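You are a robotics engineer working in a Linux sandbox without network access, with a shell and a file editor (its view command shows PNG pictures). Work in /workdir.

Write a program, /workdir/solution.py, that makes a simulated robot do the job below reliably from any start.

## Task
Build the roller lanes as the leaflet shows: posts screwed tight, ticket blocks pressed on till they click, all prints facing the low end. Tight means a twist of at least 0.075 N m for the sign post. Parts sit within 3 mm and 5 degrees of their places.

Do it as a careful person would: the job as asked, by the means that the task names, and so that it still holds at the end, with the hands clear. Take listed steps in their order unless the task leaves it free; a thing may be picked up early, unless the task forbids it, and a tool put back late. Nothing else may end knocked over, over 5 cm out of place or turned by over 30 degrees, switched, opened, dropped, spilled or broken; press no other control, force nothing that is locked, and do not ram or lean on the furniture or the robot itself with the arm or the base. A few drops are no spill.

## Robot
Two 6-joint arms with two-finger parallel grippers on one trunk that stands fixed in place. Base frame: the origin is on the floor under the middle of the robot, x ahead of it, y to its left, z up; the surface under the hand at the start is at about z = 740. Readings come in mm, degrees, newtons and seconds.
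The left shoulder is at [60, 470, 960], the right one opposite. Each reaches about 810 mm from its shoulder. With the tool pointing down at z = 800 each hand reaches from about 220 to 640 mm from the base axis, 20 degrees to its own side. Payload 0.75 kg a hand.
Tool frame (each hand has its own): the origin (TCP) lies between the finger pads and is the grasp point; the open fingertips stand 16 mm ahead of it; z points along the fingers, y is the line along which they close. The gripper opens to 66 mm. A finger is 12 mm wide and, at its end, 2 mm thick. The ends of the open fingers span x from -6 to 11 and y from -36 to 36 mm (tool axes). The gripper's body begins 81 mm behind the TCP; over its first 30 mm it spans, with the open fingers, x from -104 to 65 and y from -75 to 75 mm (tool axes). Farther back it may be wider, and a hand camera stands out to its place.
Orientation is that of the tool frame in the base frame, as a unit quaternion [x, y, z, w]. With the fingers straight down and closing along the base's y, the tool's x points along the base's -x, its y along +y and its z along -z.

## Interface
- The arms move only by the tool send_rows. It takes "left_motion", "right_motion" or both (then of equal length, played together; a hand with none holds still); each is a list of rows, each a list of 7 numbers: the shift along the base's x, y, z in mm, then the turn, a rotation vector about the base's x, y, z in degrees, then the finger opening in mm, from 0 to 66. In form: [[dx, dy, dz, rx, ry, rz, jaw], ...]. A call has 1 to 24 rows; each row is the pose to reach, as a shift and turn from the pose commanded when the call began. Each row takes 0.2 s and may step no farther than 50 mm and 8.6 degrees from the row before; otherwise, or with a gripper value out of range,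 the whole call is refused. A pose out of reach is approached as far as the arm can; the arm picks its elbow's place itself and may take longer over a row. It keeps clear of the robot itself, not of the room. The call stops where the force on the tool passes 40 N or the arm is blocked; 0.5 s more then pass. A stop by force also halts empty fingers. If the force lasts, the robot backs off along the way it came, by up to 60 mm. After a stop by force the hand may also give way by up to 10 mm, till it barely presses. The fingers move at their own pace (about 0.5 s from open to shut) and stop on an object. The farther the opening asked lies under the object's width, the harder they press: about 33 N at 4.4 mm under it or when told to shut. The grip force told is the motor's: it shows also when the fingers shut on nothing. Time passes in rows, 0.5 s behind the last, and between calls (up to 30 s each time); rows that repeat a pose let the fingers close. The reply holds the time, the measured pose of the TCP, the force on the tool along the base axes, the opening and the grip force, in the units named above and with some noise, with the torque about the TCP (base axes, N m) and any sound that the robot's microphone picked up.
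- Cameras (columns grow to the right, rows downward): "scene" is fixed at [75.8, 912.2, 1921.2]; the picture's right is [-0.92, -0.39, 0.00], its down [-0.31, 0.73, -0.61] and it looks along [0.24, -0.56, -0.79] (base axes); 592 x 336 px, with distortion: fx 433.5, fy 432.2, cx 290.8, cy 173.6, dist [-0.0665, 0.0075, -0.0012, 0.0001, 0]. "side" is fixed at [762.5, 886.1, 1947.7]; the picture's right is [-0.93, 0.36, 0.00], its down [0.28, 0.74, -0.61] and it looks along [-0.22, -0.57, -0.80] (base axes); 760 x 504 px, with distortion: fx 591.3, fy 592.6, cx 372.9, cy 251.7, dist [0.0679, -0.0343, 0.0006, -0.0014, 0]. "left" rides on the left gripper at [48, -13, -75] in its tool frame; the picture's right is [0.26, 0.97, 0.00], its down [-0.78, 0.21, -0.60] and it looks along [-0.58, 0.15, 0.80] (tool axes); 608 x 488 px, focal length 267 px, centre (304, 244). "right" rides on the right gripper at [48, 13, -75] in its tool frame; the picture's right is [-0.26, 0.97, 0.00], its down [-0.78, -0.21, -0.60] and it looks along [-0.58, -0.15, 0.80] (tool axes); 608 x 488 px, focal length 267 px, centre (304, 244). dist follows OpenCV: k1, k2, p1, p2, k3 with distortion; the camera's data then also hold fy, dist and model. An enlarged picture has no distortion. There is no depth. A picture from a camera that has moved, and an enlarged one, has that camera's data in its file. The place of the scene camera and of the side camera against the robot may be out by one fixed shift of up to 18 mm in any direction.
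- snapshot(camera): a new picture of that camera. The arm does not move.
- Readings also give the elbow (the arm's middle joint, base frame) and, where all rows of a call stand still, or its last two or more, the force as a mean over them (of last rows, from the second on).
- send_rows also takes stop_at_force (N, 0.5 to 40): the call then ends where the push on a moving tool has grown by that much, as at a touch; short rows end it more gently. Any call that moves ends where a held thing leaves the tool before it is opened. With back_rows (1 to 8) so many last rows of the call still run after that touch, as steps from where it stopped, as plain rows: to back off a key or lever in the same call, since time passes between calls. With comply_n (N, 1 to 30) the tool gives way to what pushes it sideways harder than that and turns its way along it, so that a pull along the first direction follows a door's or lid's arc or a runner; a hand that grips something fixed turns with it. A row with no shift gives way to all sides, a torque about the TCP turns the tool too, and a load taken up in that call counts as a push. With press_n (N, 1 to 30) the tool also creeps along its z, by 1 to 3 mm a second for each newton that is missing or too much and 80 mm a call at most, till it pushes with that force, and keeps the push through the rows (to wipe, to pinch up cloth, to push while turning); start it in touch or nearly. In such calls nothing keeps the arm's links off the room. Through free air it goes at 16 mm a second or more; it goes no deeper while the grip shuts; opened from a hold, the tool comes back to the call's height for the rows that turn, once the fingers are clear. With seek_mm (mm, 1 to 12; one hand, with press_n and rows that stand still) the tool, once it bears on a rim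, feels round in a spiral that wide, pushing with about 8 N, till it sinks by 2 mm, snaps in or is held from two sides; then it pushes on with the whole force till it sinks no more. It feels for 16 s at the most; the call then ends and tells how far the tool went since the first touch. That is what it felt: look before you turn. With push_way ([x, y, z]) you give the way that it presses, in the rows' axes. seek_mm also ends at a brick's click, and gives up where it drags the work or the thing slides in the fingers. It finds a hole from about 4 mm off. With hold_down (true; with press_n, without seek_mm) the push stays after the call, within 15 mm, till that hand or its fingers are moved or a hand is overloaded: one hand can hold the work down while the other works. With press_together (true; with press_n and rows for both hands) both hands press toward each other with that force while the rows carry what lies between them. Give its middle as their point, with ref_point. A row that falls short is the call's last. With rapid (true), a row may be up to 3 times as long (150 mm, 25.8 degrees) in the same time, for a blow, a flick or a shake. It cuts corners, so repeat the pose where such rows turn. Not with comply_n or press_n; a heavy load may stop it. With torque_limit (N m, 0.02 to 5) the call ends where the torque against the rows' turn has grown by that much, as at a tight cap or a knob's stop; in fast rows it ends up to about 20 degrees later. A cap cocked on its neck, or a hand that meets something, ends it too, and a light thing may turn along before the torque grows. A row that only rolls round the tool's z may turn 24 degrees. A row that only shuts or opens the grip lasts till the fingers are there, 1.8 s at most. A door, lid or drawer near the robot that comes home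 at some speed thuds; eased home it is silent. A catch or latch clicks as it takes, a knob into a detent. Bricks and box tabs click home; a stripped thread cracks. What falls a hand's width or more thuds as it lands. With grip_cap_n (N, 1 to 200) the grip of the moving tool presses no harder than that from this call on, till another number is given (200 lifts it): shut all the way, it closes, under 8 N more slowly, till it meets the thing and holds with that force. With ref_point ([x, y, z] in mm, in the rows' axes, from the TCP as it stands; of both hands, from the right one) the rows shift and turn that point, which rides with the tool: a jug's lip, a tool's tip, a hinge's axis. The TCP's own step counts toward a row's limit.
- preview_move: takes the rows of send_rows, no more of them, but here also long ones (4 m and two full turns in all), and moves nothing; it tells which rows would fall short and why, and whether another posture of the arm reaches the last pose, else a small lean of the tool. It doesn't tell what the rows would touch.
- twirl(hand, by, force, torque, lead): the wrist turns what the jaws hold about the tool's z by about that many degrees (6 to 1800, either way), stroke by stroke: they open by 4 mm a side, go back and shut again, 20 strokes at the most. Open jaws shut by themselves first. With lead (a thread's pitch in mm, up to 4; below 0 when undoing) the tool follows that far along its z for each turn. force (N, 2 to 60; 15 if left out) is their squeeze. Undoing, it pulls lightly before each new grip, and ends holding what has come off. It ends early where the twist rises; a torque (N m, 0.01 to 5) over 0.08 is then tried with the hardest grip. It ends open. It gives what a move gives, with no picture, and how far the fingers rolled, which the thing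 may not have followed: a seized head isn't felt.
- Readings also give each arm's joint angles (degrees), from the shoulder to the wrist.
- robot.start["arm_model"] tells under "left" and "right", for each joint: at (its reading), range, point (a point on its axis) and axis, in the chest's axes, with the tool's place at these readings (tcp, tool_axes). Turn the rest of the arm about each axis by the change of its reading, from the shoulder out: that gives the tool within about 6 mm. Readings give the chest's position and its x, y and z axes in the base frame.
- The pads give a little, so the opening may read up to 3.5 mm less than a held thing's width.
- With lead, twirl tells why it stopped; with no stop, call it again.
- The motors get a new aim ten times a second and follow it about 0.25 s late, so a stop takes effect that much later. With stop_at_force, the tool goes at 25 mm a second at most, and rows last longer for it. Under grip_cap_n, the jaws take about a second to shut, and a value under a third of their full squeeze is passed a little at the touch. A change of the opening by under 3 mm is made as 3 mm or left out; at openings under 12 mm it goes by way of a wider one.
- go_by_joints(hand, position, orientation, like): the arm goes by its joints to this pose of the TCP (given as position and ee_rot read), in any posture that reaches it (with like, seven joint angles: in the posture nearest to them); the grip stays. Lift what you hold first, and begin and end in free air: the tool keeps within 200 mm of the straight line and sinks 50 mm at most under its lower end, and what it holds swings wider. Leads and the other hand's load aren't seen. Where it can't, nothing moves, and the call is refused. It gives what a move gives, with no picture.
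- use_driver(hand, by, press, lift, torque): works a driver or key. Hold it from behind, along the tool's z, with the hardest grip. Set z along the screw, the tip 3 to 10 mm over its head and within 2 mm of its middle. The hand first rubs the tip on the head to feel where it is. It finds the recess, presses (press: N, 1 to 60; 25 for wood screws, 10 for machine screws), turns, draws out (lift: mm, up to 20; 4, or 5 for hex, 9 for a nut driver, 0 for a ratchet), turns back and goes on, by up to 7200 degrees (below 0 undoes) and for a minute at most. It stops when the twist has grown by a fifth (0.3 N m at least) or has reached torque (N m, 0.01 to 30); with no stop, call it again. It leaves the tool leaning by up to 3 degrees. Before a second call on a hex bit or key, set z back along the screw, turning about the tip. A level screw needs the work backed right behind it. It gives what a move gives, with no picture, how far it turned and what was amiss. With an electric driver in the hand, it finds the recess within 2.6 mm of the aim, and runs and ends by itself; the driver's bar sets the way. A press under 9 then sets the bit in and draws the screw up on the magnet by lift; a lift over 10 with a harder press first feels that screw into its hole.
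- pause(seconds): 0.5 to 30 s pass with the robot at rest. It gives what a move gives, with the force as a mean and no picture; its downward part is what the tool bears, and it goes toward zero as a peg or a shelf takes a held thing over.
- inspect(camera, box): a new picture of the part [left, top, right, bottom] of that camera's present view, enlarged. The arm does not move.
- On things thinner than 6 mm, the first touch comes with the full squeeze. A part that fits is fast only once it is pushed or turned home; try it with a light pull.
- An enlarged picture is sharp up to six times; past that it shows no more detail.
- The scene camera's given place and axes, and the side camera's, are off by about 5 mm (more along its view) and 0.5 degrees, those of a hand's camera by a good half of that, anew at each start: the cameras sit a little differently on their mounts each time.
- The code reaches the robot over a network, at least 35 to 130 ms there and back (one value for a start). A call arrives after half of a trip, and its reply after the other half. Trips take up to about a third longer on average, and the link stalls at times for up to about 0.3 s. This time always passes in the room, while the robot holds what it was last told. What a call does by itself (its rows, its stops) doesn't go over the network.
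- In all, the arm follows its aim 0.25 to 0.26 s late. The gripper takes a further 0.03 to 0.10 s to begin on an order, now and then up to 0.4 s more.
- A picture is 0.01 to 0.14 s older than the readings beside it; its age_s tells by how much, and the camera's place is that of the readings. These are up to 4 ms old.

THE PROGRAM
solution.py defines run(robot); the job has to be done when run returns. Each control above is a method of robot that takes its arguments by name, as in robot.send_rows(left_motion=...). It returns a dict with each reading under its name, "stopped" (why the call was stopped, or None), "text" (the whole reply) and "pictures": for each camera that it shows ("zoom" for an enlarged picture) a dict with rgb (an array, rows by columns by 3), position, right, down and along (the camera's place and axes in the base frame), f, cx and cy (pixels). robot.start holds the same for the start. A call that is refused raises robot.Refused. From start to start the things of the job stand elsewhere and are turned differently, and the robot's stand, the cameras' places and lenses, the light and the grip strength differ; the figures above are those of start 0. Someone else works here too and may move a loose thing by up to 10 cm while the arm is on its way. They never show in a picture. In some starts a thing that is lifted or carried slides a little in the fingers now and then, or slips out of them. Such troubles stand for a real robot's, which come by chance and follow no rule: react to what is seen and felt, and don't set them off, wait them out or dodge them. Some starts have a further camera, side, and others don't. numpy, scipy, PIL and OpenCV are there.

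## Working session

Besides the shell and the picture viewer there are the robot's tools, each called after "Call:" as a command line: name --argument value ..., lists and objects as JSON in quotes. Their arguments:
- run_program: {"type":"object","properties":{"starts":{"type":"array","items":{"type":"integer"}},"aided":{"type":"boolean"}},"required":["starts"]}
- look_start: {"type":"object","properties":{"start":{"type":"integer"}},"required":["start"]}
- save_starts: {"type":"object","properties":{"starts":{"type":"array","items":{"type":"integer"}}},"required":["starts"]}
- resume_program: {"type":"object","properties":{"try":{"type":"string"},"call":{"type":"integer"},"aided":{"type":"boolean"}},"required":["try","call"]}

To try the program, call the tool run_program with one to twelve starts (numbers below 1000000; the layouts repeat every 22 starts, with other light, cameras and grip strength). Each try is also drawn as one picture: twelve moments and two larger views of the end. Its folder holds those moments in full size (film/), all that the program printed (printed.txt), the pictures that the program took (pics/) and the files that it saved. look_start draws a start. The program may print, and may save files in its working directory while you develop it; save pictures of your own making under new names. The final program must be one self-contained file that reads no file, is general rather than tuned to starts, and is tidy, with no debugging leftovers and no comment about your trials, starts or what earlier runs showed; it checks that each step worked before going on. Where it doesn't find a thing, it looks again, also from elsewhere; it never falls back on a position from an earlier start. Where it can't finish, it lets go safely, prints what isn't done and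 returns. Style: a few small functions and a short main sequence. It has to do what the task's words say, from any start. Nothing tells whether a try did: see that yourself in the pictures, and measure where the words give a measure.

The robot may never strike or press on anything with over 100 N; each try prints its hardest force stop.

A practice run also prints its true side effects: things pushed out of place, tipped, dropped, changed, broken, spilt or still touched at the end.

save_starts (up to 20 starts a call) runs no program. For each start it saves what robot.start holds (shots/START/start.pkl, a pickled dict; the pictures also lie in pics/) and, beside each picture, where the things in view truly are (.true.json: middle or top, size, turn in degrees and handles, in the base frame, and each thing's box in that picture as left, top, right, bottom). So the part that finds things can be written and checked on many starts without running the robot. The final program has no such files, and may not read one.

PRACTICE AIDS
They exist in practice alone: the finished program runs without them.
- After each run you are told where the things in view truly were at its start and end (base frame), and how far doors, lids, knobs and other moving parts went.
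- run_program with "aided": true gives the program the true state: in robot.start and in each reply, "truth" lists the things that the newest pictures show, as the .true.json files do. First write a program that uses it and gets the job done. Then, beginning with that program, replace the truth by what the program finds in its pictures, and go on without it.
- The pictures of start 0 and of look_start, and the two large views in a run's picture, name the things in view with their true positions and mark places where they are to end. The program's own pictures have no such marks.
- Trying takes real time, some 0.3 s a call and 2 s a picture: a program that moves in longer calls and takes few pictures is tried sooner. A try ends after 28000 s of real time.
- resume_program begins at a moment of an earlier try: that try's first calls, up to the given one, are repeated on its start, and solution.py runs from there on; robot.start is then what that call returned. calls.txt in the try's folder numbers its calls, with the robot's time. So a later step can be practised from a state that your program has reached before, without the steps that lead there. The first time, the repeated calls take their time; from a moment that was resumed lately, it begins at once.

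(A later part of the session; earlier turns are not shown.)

```bash
cd /workdir; wc -l src/*.py dev/*.py; cat build.sh; cat src/a_geom.py src/b_shapes.py src/c_parts.py
```

```text
   102 src/a_geom.py
    97 src/b_shapes.py
    38 src/c_parts.py
   218 src/d_arm.py
   182 src/e_sight.py
    27 src/f_calib.py
   145 src/g_world.py
   102 src/h_find.py
   160 src/i_plan.py
   240 src/j_bench.py
   212 src/k_skills.py
   197 src/l_fasten.py
    73 src/m_main.py
    47 dev/base0.py
    84 dev/base1.py
    86 dev/common.py
    27 dev/e1.py
    18 dev/e10.py
    14 dev/e11.py
    11 dev/e12.py
     6 dev/e13.py
    25 dev/e14.py
     5 dev/e15.py
    13 dev/e16.py
    39 dev/e2.py
    37 dev/e3.py
    18 dev/e4.py
    25 dev/e5.py
    19 dev/e6.py
    21 dev/e7.py
    13 dev/e8.py
    13 dev/e9.py
  2314 total
#!/bin/bash
cd /workdir
cat src/*.py "$@" > solution.py
python3 -m py_compile solution.py && rm -rf __pycache__
"""Builds the roller lane unit with two soft arms, guided by the hand cameras.

Lengths are in mm, angles in degrees, poses are 4x4 matrices in the base frame.
"""
import itertools
from collections import namedtuple
from contextlib import suppress
from copy import copy
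from functools import cached_property, lru_cache

import cv2
import numpy as np
from scipy.optimize import least_squares
from scipy.spatial import ConvexHull
from scipy.spatial.transform import Rotation

TABLE = 740.0
X, Y, Z = np.eye(3)
UP = Z


class Trouble(Exception):
    """A step did not work out."""


# ---------------------------------------------------------------- geometry

def turn(vector):
    return Rotation.from_rotvec(np.radians(vector)).as_matrix()


def turn_of(matrix):
    return np.degrees(Rotation.from_matrix(matrix[..., :3, :3]).as_rotvec())


def pose(place=(0, 0, 0), by=(0, 0, 0)):
    """A pose from a place and a rotation vector or matrix."""
    result = np.eye(4)
    result[:3, 3] = place
    result[:3, :3] = by if np.ndim(by) == 2 else turn(by)
    return result


def flat(x, y, z, yaw=0.0):
    return pose((x, y, z), (0, 0, yaw))


def yaw_of(where):
    return np.degrees(np.arctan2(where[1, 0], where[0, 0]))


def inverse(where):
    return pose(-where[:3, :3].T @ where[:3, 3], where[:3, :3].T)


def carry(where, points):
    return np.asarray(points, float) @ where[:3, :3].T + where[:3, 3]


def shifted(where, by):
    return pose(where[:3, 3] + by, where[:3, :3])


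def backed(tool, by):
    return tool @ pose((0, 0, -by))


def step_of(where):
    return np.r_[where[:3, 3], turn_of(where)]


def stepped(where, step):
    return where @ pose(step[:3], step[3:])


def between(a, b, share):
    return pose(a[:3, 3] + share * (b[:3, 3] - a[:3, 3]), turn(share * turn_of(b @ inverse(a))) @ a[:3, :3])


def length(vector):
    return np.linalg.norm(vector, axis=-1)


def unit(vector):
    return np.asarray(vector) / np.maximum(length(vector), 1e-9)[..., None]


def angle(a, b):
    return np.degrees(np.arccos(np.clip(unit(a) @ unit(b), -1, 1)))


def about(point, vector):
    """A turn about an axis through a point, to put in front of a pose."""
    return pose(point, vector) @ pose(-np.asarray(point, float))


def pointing(place, heading, lean=0.0, toward=0.0):
    """A tool pose: fingers down, camera looking along heading, fingers leaning toward a bearing."""
    upright = turn((0, 0, heading)) @ np.diag([-1.0, 1.0, -1.0])
    return pose(place, turn(turn((0, 0, toward)) @ [0, -lean, 0]) @ upright)




# ---------------------------------------------------------------- shapes

class Shape:
    """Convex solids that hide and block, and the edges that a camera sees on them.

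    An edge is two ends and two face normals; with normals it shows only as an outline.
    """

    def __init__(self, solids=(), edges=()):
        self.solids, self.edges = [np.array(s, float) for s in solids], np.reshape(edges, (-1, 4, 3))

    def __add__(self, other):
        return Shape(self.solids + other.solids, np.vstack([self.edges, other.edges]))

    def at(self, where):
        edges = self.edges @ where[:3, :3].T
        edges[:, :2] += where[:3, 3]
        return Shape([carry(where, s) for s in self.solids], edges)

    @cached_property
    def planes(self):
        faces = [np.unique(ConvexHull(s).equations.round(3), axis=0) for s in self.solids]
        planes = np.tile([0, 0, 0, -1e3], (len(faces), max(map(len, faces)), 1))
        for row, face in zip(planes, faces):
            row[:len(face)] = face
        return planes

    @cached_property
    def cloud(self):
        """Points along the ridges of the solids."""
        points = []
        for solid in self.solids:
            hull = ConvexHull(solid)
            for face, others in enumerate(hull.neighbors):
                for other in others[others > face]:
                    if hull.equations[face, :3] @ hull.equations[other, :3] < 0.999:
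                        a, b = solid[np.intersect1d(hull.simplices[face], hull.simplices[other])]
                        points += list(np.linspace(a, b, int(length(b - a) / 7) + 2))
        return np.unique(np.round(points, 2), axis=0)

    def hides(self, eye, points):
        height = (self.planes[..., :3] @ eye + self.planes[..., 3])[..., None]
        slope = self.planes[..., :3] @ (points - eye).T
        share = -height / np.where(abs(slope) < 1e-9, 1e-9, slope)
        enter = np.where(slope <= -1e-9, share, 0).max(1).clip(0)
        leave = np.where(slope > -1e-9, share, 1).min(1).clip(None, 1)
        return ((leave - enter) * length(points - eye) > 0.7).any(0)

    def distance(self, points):
        return (self.planes[..., :3] @ points.T + self.planes[..., 3:]).max(1).min(0)


def lines(pairs):
    return Shape(edges=[(a, b, (0, 0, 0), (0, 0, 0)) for a, b in pairs])


def loop(points):
    return lines(zip(points, np.roll(points, -1, axis=0)))


def corners(xs, ys, zs):
    return np.array(list(itertools.product(xs, ys, zs)), float)


def rectangle(xs, ys, z):
    return loop(corners(xs, ys, [z])[[0, 1, 3, 2]])


def box(xs, ys, zs):
    points = corners(xs, ys, zs)
    return (Shape([points]) + rectangle(xs, ys, zs[0]) + rectangle(xs, ys, zs[1])
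            + lines(zip(points[::2], points[1::2])))


def ring(radius, z, sides=24, first=0.0):
    turns = 2 * np.pi * (np.arange(sides) + first) / sides
    return np.c_[radius * np.cos(turns), radius * np.sin(turns), np.full(sides, z)]


def round_part(*profile):
    """A convex body of revolution about z, from pairs of radius and height."""
    shape = Shape([np.vstack([ring(r, z, 12) for r, z in profile])])
    for (r0, z0), (r1, z1) in zip(profile, profile[1:]):
        normals = [ring(z1 - z0, r0 - r1, first=half) for half in (-0.5, 0.5)]
        shape += Shape(edges=np.stack([ring(r0, z0), ring(r1, z1), *normals], 1))
    return sum((loop(ring(r, z)) for r, z in profile), shape)


def comb(half, top, floor):
    """A plate across x that stands on a floor, from the (y, z) points of its upper outline."""
    outline = [(top[0][0], floor), *top, (top[-1][0], floor)]
    sides = [np.insert(outline, 0, x, axis=1) for x in (-half, half)]
    strips = [[(x, y, z) for x in (-half, half) for y, high in pair for z in (floor, high)]
              for pair in zip(top, top[1:]) if pair[1][0] > pair[0][0]]
    return Shape(strips) + loop(sides[0]) + loop(sides[1]) + lines(zip(*sides))


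# ---------------------------------------------------------------- the gripper and the parts

@lru_cache(maxsize=64)
def fingers(opening):
    tip = np.vstack([corners((-4, 10), (-1, 2.5), [17]), corners((-16, 21), (3, 22), [-40])])
    root = np.vstack([corners((-17, 26), (3, 25), (-42, -55)), corners((-17, 22), (4, 27), (-38, -72))])
    return Shape([(part + [0, opening / 2, 0]) * [1, side, 1] for part in (tip, root) for side in (-1, 1)])


def rail_top():
    points = [(-105, 53), (-102.5, 55.5), (-99, 55.5), (-96.5, 53), (-96.5, 5), (-91.5, 5), (-91.5, 53),
              (-89, 55.5), (-83, 55.5)]
    for y, z in AXLES:
        points += [(y - 6, z + 13.5), (y - 3.5, z + 11), (y - 3.5, z - 3), (y + 3.5, z - 3), (y + 3.5, z + 11),
                   (y + 6, z + 13.5)]
    return points + [(102.5, 46.5), (105, 44)]


DECK_TOP, HOLDER_TOP = TABLE + 21.0, TABLE + 16.0
LANES, RAIL_LINES, STUD_LINE, PIN_LINE, STOP_LINE = (-48, 48), (-96, 0, 96), 126, -127, -94
AXLES = [(-60 + 48 * k, 18 + 5 * k) for k in range(4)]

STUD, PIN = round_part((4, 0), (4, 10.5), (3, 11.5)), round_part((4, 0), (4, 10), (2.5, 14))
DECK = sum([rectangle((x - 5.5, x + 5.5), ys, 0) for x in RAIL_LINES for ys in ((37.5, 82.5), (-79.5, -50.5))]
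           + [peg.at(flat(x, y, 0)) for peg, y in ((STUD, STUD_LINE), (PIN, PIN_LINE)) for x in LANES],
           box((-112, 112), (-140, 140), (-18, 0)))
HOLDER = box((-20, 240), (-110, 110), (-16, 0))
MAT = box((-100, 100), (-125, 125), (0, 6))
RAIL = comb(8, rail_top(), 0)
POST = round_part((7.5, 0), (7.5, 100)) + round_part((4, 100), (4, 115.5), (2.5, 119))
STOP = box((-46, 46), (-2, 2), (0, 60)) + box((-39, 39), (-4.4, 4.4), (38.2, 45.8))
ROLLER = (round_part((9.5, -38.5), (11, -37), (11, 37), (9.5, 38.5))
          + round_part((3, 38.5), (3, 46)) + round_part((3, -46), (3, -38.5))).at(pose(by=(0, 90, 0)))
BLOCK = box((-30, 30), (-9, 9), (0, 32)) + rectangle((-30, 30), (-9, 9), 10) + loop(ring(4.3, 0))
HEADER = sum([loop(ring(4.3, z) + [x, 0, 0]) for x in LANES for z in (0, 12)],
             box((-95, 95), (-14, -10), (0, 50)) + box((-95, 95), (-10, 10), (0, 12)))
```

```bash
cd /workdir; cat src/d_arm.py src/i_plan.py
```

```text
# ---------------------------------------------------------------- arms

ELBOW, FOREARM, HAND = np.array([59.55, 0.0, 300.0]), 300.0, 199.7
FRICTION = np.array([0.18, 1.1, 0.45, 0.15, 0.22, 0.2])
SOFTNESS = np.array([0.38, 0.38, 0.15, 0.9, 0.3, 0.9])
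LOWEST, HIGHEST = np.array([-60, -60, 14, -115, 14, -172]), np.array([140, 71.5, 170, 115, 123, 172])
REACH = 603.0
KNUCKLES = np.array([(-100, 0, -100, 1), (60, 0, -90, 1), (0, 70, -95, 1), (0, -70, -95, 1), (0, 0, -200, 1)])
TRUNK, TRUNK_GAP = np.array([-14, 116, 715]), 247


def spin(axis, degrees):
    c, s = np.cos(np.radians(degrees)), np.sin(np.radians(degrees))
    return np.array([[c, 0, s], [0, 1, 0], [-s, 0, c]] if axis == "y" else [[c, -s, 0], [s, c, 0], [0, 0, 1]])


class Arm:
    """One arm: its kinematics, its calibration and moves that allow for sag and friction."""

    def __init__(self, robot, side):
        self.robot, self.side = robot, side
        self.sign = 1 if side == "left" else -1
        self.shoulder = np.array([60.0, 470.0 * self.sign, 960.0])
        self.home = pointing((280, 470 * self.sign, 1060), 0)
        self.offsets, self.mount_error, self.mounts = np.zeros(6), np.zeros(6), []
        self.band, self.slack = FRICTION.copy(), np.array([0, -0.6, 0, 0, 0, 0.0])
        self.take(robot.start)
        self.aim = self.read + self.sag(self.read) + self.band * self.slack
        self.jaw, self.wood, self.snapped = 66.0, (0.2, -0.35, 5.07), False

    def chain(self, q):
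        """The tool's pose, the joints' axes and points on them."""
        base = spin("z", -self.sign * q[0])
        elbow = self.shoulder + base @ spin("y", q[1]) @ ELBOW
        fore = base @ spin("y", q[1] + q[2])
        wrist = elbow + FOREARM * fore[:, 2]
        hand = fore @ spin("z", -self.sign * q[3]) @ spin("y", q[4])
        tool = pose(wrist + HAND * hand[:, 2], hand @ spin("z", -self.sign * q[5]))
        axes = [-self.sign * UP, base[:, 1], base[:, 1], -self.sign * fore[:, 2], hand[:, 1], -self.sign * hand[:, 2]]
        return tool, np.array(axes), np.array([self.shoulder, self.shoulder, elbow, wrist, wrist, wrist])

    def forward(self, q):
        return self.chain(q)[0]

    def jacobian(self, q):
        tool, axes, points = self.chain(q)
        return np.vstack([np.radians(np.cross(axes, tool[:3, 3] - points).T), axes.T])

    def stretch(self, tool):
        return length(tool[..., :3, 3] - HAND * tool[..., :3, 2] - self.shoulder)

    def joints(self, tool):
        x, y, z = (tool[..., :3, 3] - HAND * tool[..., :3, 2] - self.shoulder).T
        upper, kink = length(ELBOW), np.arctan2(ELBOW[0], ELBOW[2])
        bend = np.arccos(np.clip((x * x + y * y + z * z - upper ** 2 - FOREARM ** 2) / (2 * upper * FOREARM), -1, 1))
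        lift = np.arctan2(np.hypot(x, y), z) - np.arctan2(FOREARM * np.sin(bend), upper + FOREARM * np.cos(bend))
        bearing = np.arctan2(y, x)
        rest = Rotation.from_euler("YZ", -np.stack([lift + bend, bearing], -1)).as_matrix() @ tool[..., :3, :3]
        return np.degrees(np.stack([
            -self.sign * bearing, lift - kink, bend + kink, -self.sign * np.arctan2(rest[..., 1, 2], rest[..., 0, 2]),
            np.arccos(np.clip(rest[..., 2, 2], -1, 1)), -self.sign * np.arctan2(rest[..., 2, 1], -rest[..., 2, 0])], -1))

    def spare(self, tool):
        """How far a pose lies inside the arm's range and off the trunk, in mm or in degrees of a joint."""
        q, stretch = self.joints(tool) - self.offsets, self.stretch(tool)
        gap = length((abs(KNUCKLES @ np.swapaxes(tool, -1, -2))[..., :3] - TRUNK).clip(0)).min(-1) - TRUNK_GAP
        return np.min([np.minimum(q - LOWEST, HIGHEST - q).min(-1), REACH - stretch, stretch - 200, gap], 0)

    def sag(self, q):
        _, _, points = self.chain(q)
        elbow, wrist = length(points[2:4, :2] - self.shoulder[:2])
        return np.array([0, -0.0028 * wrist - 0.0002 * elbow, -0.001 * (wrist - elbow), 0, 0, 0])

    def take(self, reply):
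        self.reply, self.width = reply, reply[self.side + "_width"]
        self.force = np.array(reply[self.side + "_force"])
        q = np.delete(reply[self.side + "_joint angles"], 2)
        told = pose(reply[self.side + "_position"], Rotation.from_quat(reply[self.side + "_ee_rot"]).as_matrix())
        model, weight = self.forward(q), np.repeat([10.0, 14.0], 3)
        miss = np.r_[told[:3, 3] - model[:3, 3], turn_of(told @ inverse(model))]
        jac = self.jacobian(q) * weight[:, None]
        self.read = q + np.linalg.solve(jac.T @ jac + np.eye(6) / 0.04 ** 2, jac.T @ (miss * weight))

    @property
    def tool(self):
        return self.forward(self.read + self.offsets)

    place = tool

    @property
    def lens(self):
        """The camera's pose in the tool frame."""
        told = np.mean(self.mounts[:12], axis=0)
        return stepped(pose(told[:3], told[3:]), self.mount_error)

    def rows(self, aims):
        """Takes as many joint aims off a list as one call can play, and gives their rows."""
        start = last = self.forward(self.aim)
        rows = []
        while aims and len(rows) < 22:
            self.aim = aims.pop(0)
            goal = self.forward(self.aim)
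            parts = int(max(length(goal[:3, 3] - last[:3, 3]) / 48, length(turn_of(goal @ inverse(last))) / 8.3)) + 1
            for row in (between(last, goal, (k + 1) / parts) for k in range(parts)):
                rows.append(np.r_[row[:3, 3] - start[:3, 3], turn_of(row @ inverse(start)), self.jaw].tolist())
            last = goal
        return rows

    def heed(self, reply):
        self.take(reply)
        self.snapped |= "snap" in reply["text"]
        if reply["stopped"]:
            self.slack = np.zeros(6)
            self.aim = self.read + self.sag(self.read)
            raise Trouble("the %s arm was stopped: %s" % (self.side, reply["stopped"]))

    def send(self, aims):
        aims = list(aims)
        while aims:
            self.heed(self.robot.send_rows(**{self.side + "_motion": self.rows(aims)}))

    def effort(self, q, force, point):
        """How far the joints' aims must lead for the hand to push with a force at a point of the tool."""
        tool, axes, points = self.chain(q)
        return SOFTNESS * (np.cross(axes, carry(tool, point) - points) @ force) / 1000

    def aims(self, path, push=None, point=(0, 0, 0)):
        """The aims that lead the arm along true joint angles, pushing with a force if one is given."""
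        last, aims = self.read, []
        for q in path:
            q = q - self.offsets
            self.slack = np.clip(self.slack + (q - last) / 0.06, -1, 1)
            aims.append(q + self.sag(q) + self.band * self.slack + (0 if push is None else self.effort(q, push, point)))
            last = q
        return aims

    def follow(self, path, push=None, point=(0, 0, 0)):
        """Follows true joint angles; in free air the end reading corrects the account of the aim."""
        before = self.read
        self.send(self.aims(path, push, point))
        if push is None:
            loose = np.clip((self.aim - self.read - self.sag(self.read)) / self.band, -1, 1)
            self.slack = np.where((abs(self.read - before) > 0.12) & (abs(self.slack) > 0.99), self.slack, loose)
            self.aim = self.read + self.sag(self.read) + self.band * self.slack

    def line(self, goal, pace=25.0, push=None, point=(0, 0, 0)):
        start = self.tool
        rows = max(length(goal[:3, 3] - start[:3, 3]) / pace, length(turn_of(goal @ inverse(start))) / 6)
        self.follow([self.joints(between(start, goal, s)) for s in eased(rows)], push, point)

    def swing(self, *goals, pace=35.0):
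        """Goes through some poses, straight in its joints."""
        start, path = self.read + self.offsets, []
        for end in map(self.joints, goals):
            marks = [self.forward(q) for q in np.linspace(start, end, 6)]
            rows = sum(max(length(b[:3, 3] - a[:3, 3]) / pace, length(turn_of(b @ inverse(a))) / 7.5)
                       for a, b in zip(marks, marks[1:]))
            path += [start + s * (end - start) for s in eased(rows)]
            start = end
        self.follow(path)

    def miss(self, goal, point=(0, 0, 0)):
        return carry(goal, point) - carry(self.tool, point)

    def settle(self, goal, within=0.7, point=(0, 0, 0), tries=8):
        """Nudges the arm till a point that rides with the tool is at its goal."""
        for _ in range(tries):
            if length(self.miss(goal, point)) < within and length(turn_of(goal @ inverse(self.tool))) < 0.8:
                return True
            self.follow([self.joints(goal)])
        return False

    def approach(self, goal, point=(0, 0, 0), within=0.5, tries=8, way=-UP):
        """Comes to a pose one way with all joints' play taken up, anew till a point of the tool is in line."""
        q = self.joints(goal)
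        run = q - self.joints(shifted(goal, -9 * way))
        ways = np.where(run < 0, -1, 1)
        run = ways * np.maximum(abs(run), [0.5, 0.5, 0.8, 1, 1, 1])
        aim = q - self.offsets + self.sag(q)
        for n in range(tries):
            self.send([aim - share * run + self.band * ways * (1 if share < 1 else -1)
                       for share in (1, 1, 0.7, 0.4, 0.15, 0)])
            self.slack = 1.0 * ways
            miss = self.miss(goal, point)
            if length(np.cross(miss, way)) < within * (1 + n / 10) and abs(miss @ way) < 1.5:
                break
            aim = aim + (q - self.offsets - self.read) / (n + 1.5)

    def advance(self, start, goal, pace):
        """Goes on from one pose to the next with the lead that the aim has now."""
        path = np.array([between(start, goal, s) for s in eased(length((goal - start)[:3, 3]) / pace)])
        self.send(self.aim + self.joints(path) - self.joints(start))

    def press(self, force, point=(0, 0, 0)):
        """Pushes with about this force from where the hand stands."""
        lead = self.effort(self.read, force, point)
        aim = self.read + self.sag(self.read) + lead + self.band * np.clip(lead / 0.2, -1, 1)
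        self.send(np.linspace(self.aim, aim, 5)[1:])

    def relax(self):
        self.slack = np.zeros(6)
        self.send(np.linspace(self.aim, self.read + self.sag(self.read), 3)[1:])

    def grip(self, jaw):
        if jaw != self.jaw:
            self.jaw = float(np.clip(jaw, 0, 66))
            self.send([self.aim] * (1 if jaw else 2))


def eased(rows):
    """Shares of a move, with a soft start and end."""
    if rows <= 0.3:
        return [1.0]
    count = int(np.ceil(rows)) + 2
    speed = np.minimum(np.minimum(np.arange(1, count + 1) / 2, np.arange(count, 0, -1) / 3), 1)
    return np.cumsum(speed) / speed.sum()




# ---------------------------------------------------------------- planning

Grip = namedtuple("Grip", "arm k nudge opening")
DEAR = 7.0
NUDGES = np.array(list(itertools.product((0, -15, 15, -30, 30, -45, 45, -58, 58), (0, -8, 8, -20, 20, -32, 32, -44, 44))))


def strain(arm, tools, lift=0.0):
    """What tool poses cost an arm: leaning and the ends of its range count, out of reach is endless."""
    lean, costs = angle(tools[..., :3, 2], -UP), np.full(tools.shape[:-2], np.inf)
    near = (lean < 75) & (arm.stretch(tools) < REACH)
    if near.any():
        spare = np.minimum(arm.spare(tools[near]), arm.spare(pose(lift * UP) @ tools[near]) + 3)
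        costs[near] = np.where(spare > 3, (lean[near] / 40) ** 2 + 6 / spare.clip(1), np.inf)
    return costs


def cheapest(costs, limit=DEAR):
    """The indices of an array's entries under a limit, the least first."""
    under = np.argwhere(costs < limit)
    return [tuple(index) for index in under[np.argsort(costs[costs < limit], kind="stable")]]


def raised(arm, tool, by):
    """A pose higher up, drawn in toward the shoulder as far as the reach needs it."""
    tool = shifted(tool, by * UP)
    inward = unit((arm.shoulder - tool[:3, 3]) * [1, 1, 0])
    while arm.stretch(tool) > REACH - 2 and length((arm.shoulder - tool[:3, 3])[:2]) > 200:
        tool = shifted(tool, 2 * inward)
    return tool


def askew(kind, place, k, nudge):
    """The tool poses of some grips, turned about the point held: round the upright, and rolled across the jaws."""
    tools, points = place @ kind.grips[k], carry(place, kind.points[k])
    tools[..., :3, 3] -= points
    tools[..., :3, :] = turn(nudge[0] * UP) @ turn(nudge[1] * unit(np.cross(tools[..., :3, 1], UP))) @ tools[..., :3, :]
    tools[..., :3, 3] += points
    return tools


class Takes:
    """The ways for an arm to take a part. A loose part may be met askew, as the closing fingers swing it into line."""

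    def __init__(self, arm, thing, relief, nudged):
        self.arm, self.thing, self.relief = arm, thing, relief
        kind, place = thing.kind, thing.place
        self.nudges = NUDGES if nudged and not thing.fixture else NUDGES[:1]
        self.costs = np.full((len(self.nudges), len(kind.grips)), np.inf)
        axes = place[2, :3] @ kind.grips[:, :3, :3]
        ks = np.flatnonzero((axes[:, 2] < -0.2) & (abs(axes[:, 1]) < 0.6))
        for costs, nudge in zip(self.costs, self.nudges):
            costs[ks] = strain(arm, askew(kind, place, ks, nudge), 10) + kind.costs[ks] + length(nudge) / 20

    def grip(self, n, k):
        """This way as a grip, or None where the hand has no room."""
        kind, place, nudge = self.thing.kind, self.thing.place, self.nudges[n]
        tool = askew(kind, place, k, nudge)
        opening = min(kind.opening(k) + 0.6 * abs(nudge[0]) + 0.4 * abs(nudge[1]) * (kind.name != "roller"), 66)
        free = (self.relief.admits(tool, opening, -2.5 if n else 0.5) and self.relief.admits(backed(tool, 20), opening)
                and kind.fits(k))
        if free and n:
            swung = carry(askew(kind, place, k, nudge * [1, 0]) @ inverse(kind.grips[k]), kind.shape.cloud)
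            free = (self.relief.room(swung[swung[:, 2] > TABLE + 12], 2) > -8
                    and apart(hand(opening), tool, kind.shape, place) > 2)
        return Grip(self.arm, k, nudge, opening) if free else None


class Sets:
    """What it costs an arm to set a part down, in each grip, at the best of some places."""

    def __init__(self, arm, kind, places, relief):
        self.arm, self.kind, self.places, self.relief = arm, kind, places, relief
        self.costs = strain(arm, places[:, None] @ kind.grips, kind.entry + 15) + kind.costs
        self.least, self.tried = self.costs.min(0), set()

    def cost(self, k):
        while (n := self.costs[:, k].argmin(), k) not in self.tried and self.costs[n, k] < DEAR:
            self.tried.add((n, k))
            tool, opening = self.places[n] @ self.kind.grips[k], self.kind.opening(k, 7)
            free = self.relief.admits(tool, opening) and self.kind.fits(k)
            self.costs[n, k] += 0.7 * (not self.relief.admits(tool, opening, 3, 4)) if free else np.inf
        self.least[k] = self.costs[n, k] if self.costs[n, k] < DEAR else np.inf
        return self.least[k]


class Relay:
    """What it costs an arm to hand a part on to the arm that sets it down, in each grip."""

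    def __init__(self, arm, onward):
        self.arm, self.kind, self.onward, self.relief = arm, onward.kind, onward, onward.relief
        self.least, self.known = self.kind.costs + onward.least.min() + 2.5, {}

    def cost(self, k):
        kind = self.kind
        if kind.likeness[k] not in self.known and len(self.known) < 60 and kind.fits(k):
            self.known[kind.likeness[k]] = 2 + meeting(self.arm, inverse(kind.grips[k]), kind.widths[k], self.onward, 3)[0]
        return self.known.get(kind.likeness[k], np.inf)


@lru_cache(maxsize=2)
def offers(arm):
    """Tool poses in which an arm can hold a part out to the other one, and their costs."""
    tools = np.array([pointing((x, arm.sign * 15, 985), heading, lean, -arm.sign * toward) for x in (270, 350)
                      for heading in range(0, 360, 20) for lean in (15, 35, 55, 72) for toward in range(0, 181, 30)])
    spare = np.minimum(arm.spare(tools), arm.spare(tools @ pose((0, 0, -60))))
    return tools[spare > 8], 6 / spare[spare > 8]


def meeting(giver, hold, width, onward, tries=15):
    """The best way to pass a held part to the other hand: its cost, the giver's pose and the taker's grip."""
    taker, kind, (tools, costs), best = onward.arm, onward.kind, offers(giver), (np.inf, None, None)
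    takings = hold @ kind.grips
    splay = angle(takings[:, :3, 2], Z)
    awkward = np.where(splay > 55, ((splay - 100) / 60) ** 2, np.inf)
    for k, in cheapest(awkward + onward.least, 2 * DEAR)[:600]:
        if awkward[k] + onward.least[k] > best[0] or not tries:
            break
        if all(apart(hand(round(width)), np.eye(4), hand(opening), backed(takings[k], by)) > 7
               for opening, by in ((kind.opening(k), 0), (66, 55))):
            spare = np.minimum(taker.spare(tools @ takings[k]), taker.spare(tools @ backed(takings[k], 70)))
            gap = giver.sign * (tools @ [0, 0, -HAND, 1] - tools @ takings[k] @ [0, 0, -HAND, 1])[:, 1]
            total = np.where((spare > 8) & (gap > 170), costs + 6 / spare.clip(1) + 60 / gap.clip(1), np.inf) + awkward[k]
            free = (n for n, in cheapest(total) if onward.relief.admits(tools[n], width, 30)
                    and onward.relief.admits(tools[n] @ takings[k], 66, 30))
            n = next(free, None)
            cost = np.inf if n is None else total[n] + onward.cost(k)
            tries -= cost < np.inf
            if cost < best[0]:
                best = cost, tools[n], k
    return best


def plan(take, onward, limit):
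    """The cost and the grip of the cheapest way under a limit to take a part and pass it on, or set it down."""
    best, floor = (limit, None), take.costs + onward.least
    for n, k in cheapest(floor, limit):
        if floor[n, k] > best[0] - 0.3:
            break
        grip = take.grip(n, k) if take.costs[n, k] + onward.least[k] < best[0] else None
        if grip and take.costs[n, k] + onward.cost(k) < best[0]:
            best = take.costs[n, k] + onward.cost(k), grip
    return best


def travel(arm, goal, relief, load):
    """Swings an arm to a pose, over or round whatever is in between."""
    points = np.vstack([fingers(round(arm.width)).cloud[::3], PALM_POINTS, load[::2]])
    ends = [relief.room(carry(tool, points)) for tool in (arm.tool, goal)]
    asides = [(0, up) for up in range(0, 300, 50)] + [(90, 0), (90, 90)]
    for away, back in sorted(itertools.product(asides, repeat=2), key=np.sum):
        marks = [raised(arm, backed(tool, by), up) for tool, (by, up) in ((arm.tool, away), (goal, back)) if by or up]
        joints = arm.joints(np.array([arm.tool, *marks, goal]))
        path = np.vstack([np.linspace(a, b, 14) for a, b in zip(joints, joints[1:])])
        if (all(arm.spare(mark) > 0 for mark in marks)
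                and all(relief.room(carry(arm.forward(q), points)) > min(25, min(ends) - 3) for q in path)):
            return arm.swing(*marks, goal)
    raise Trouble("no free way for the %s hand" % arm.side)
```

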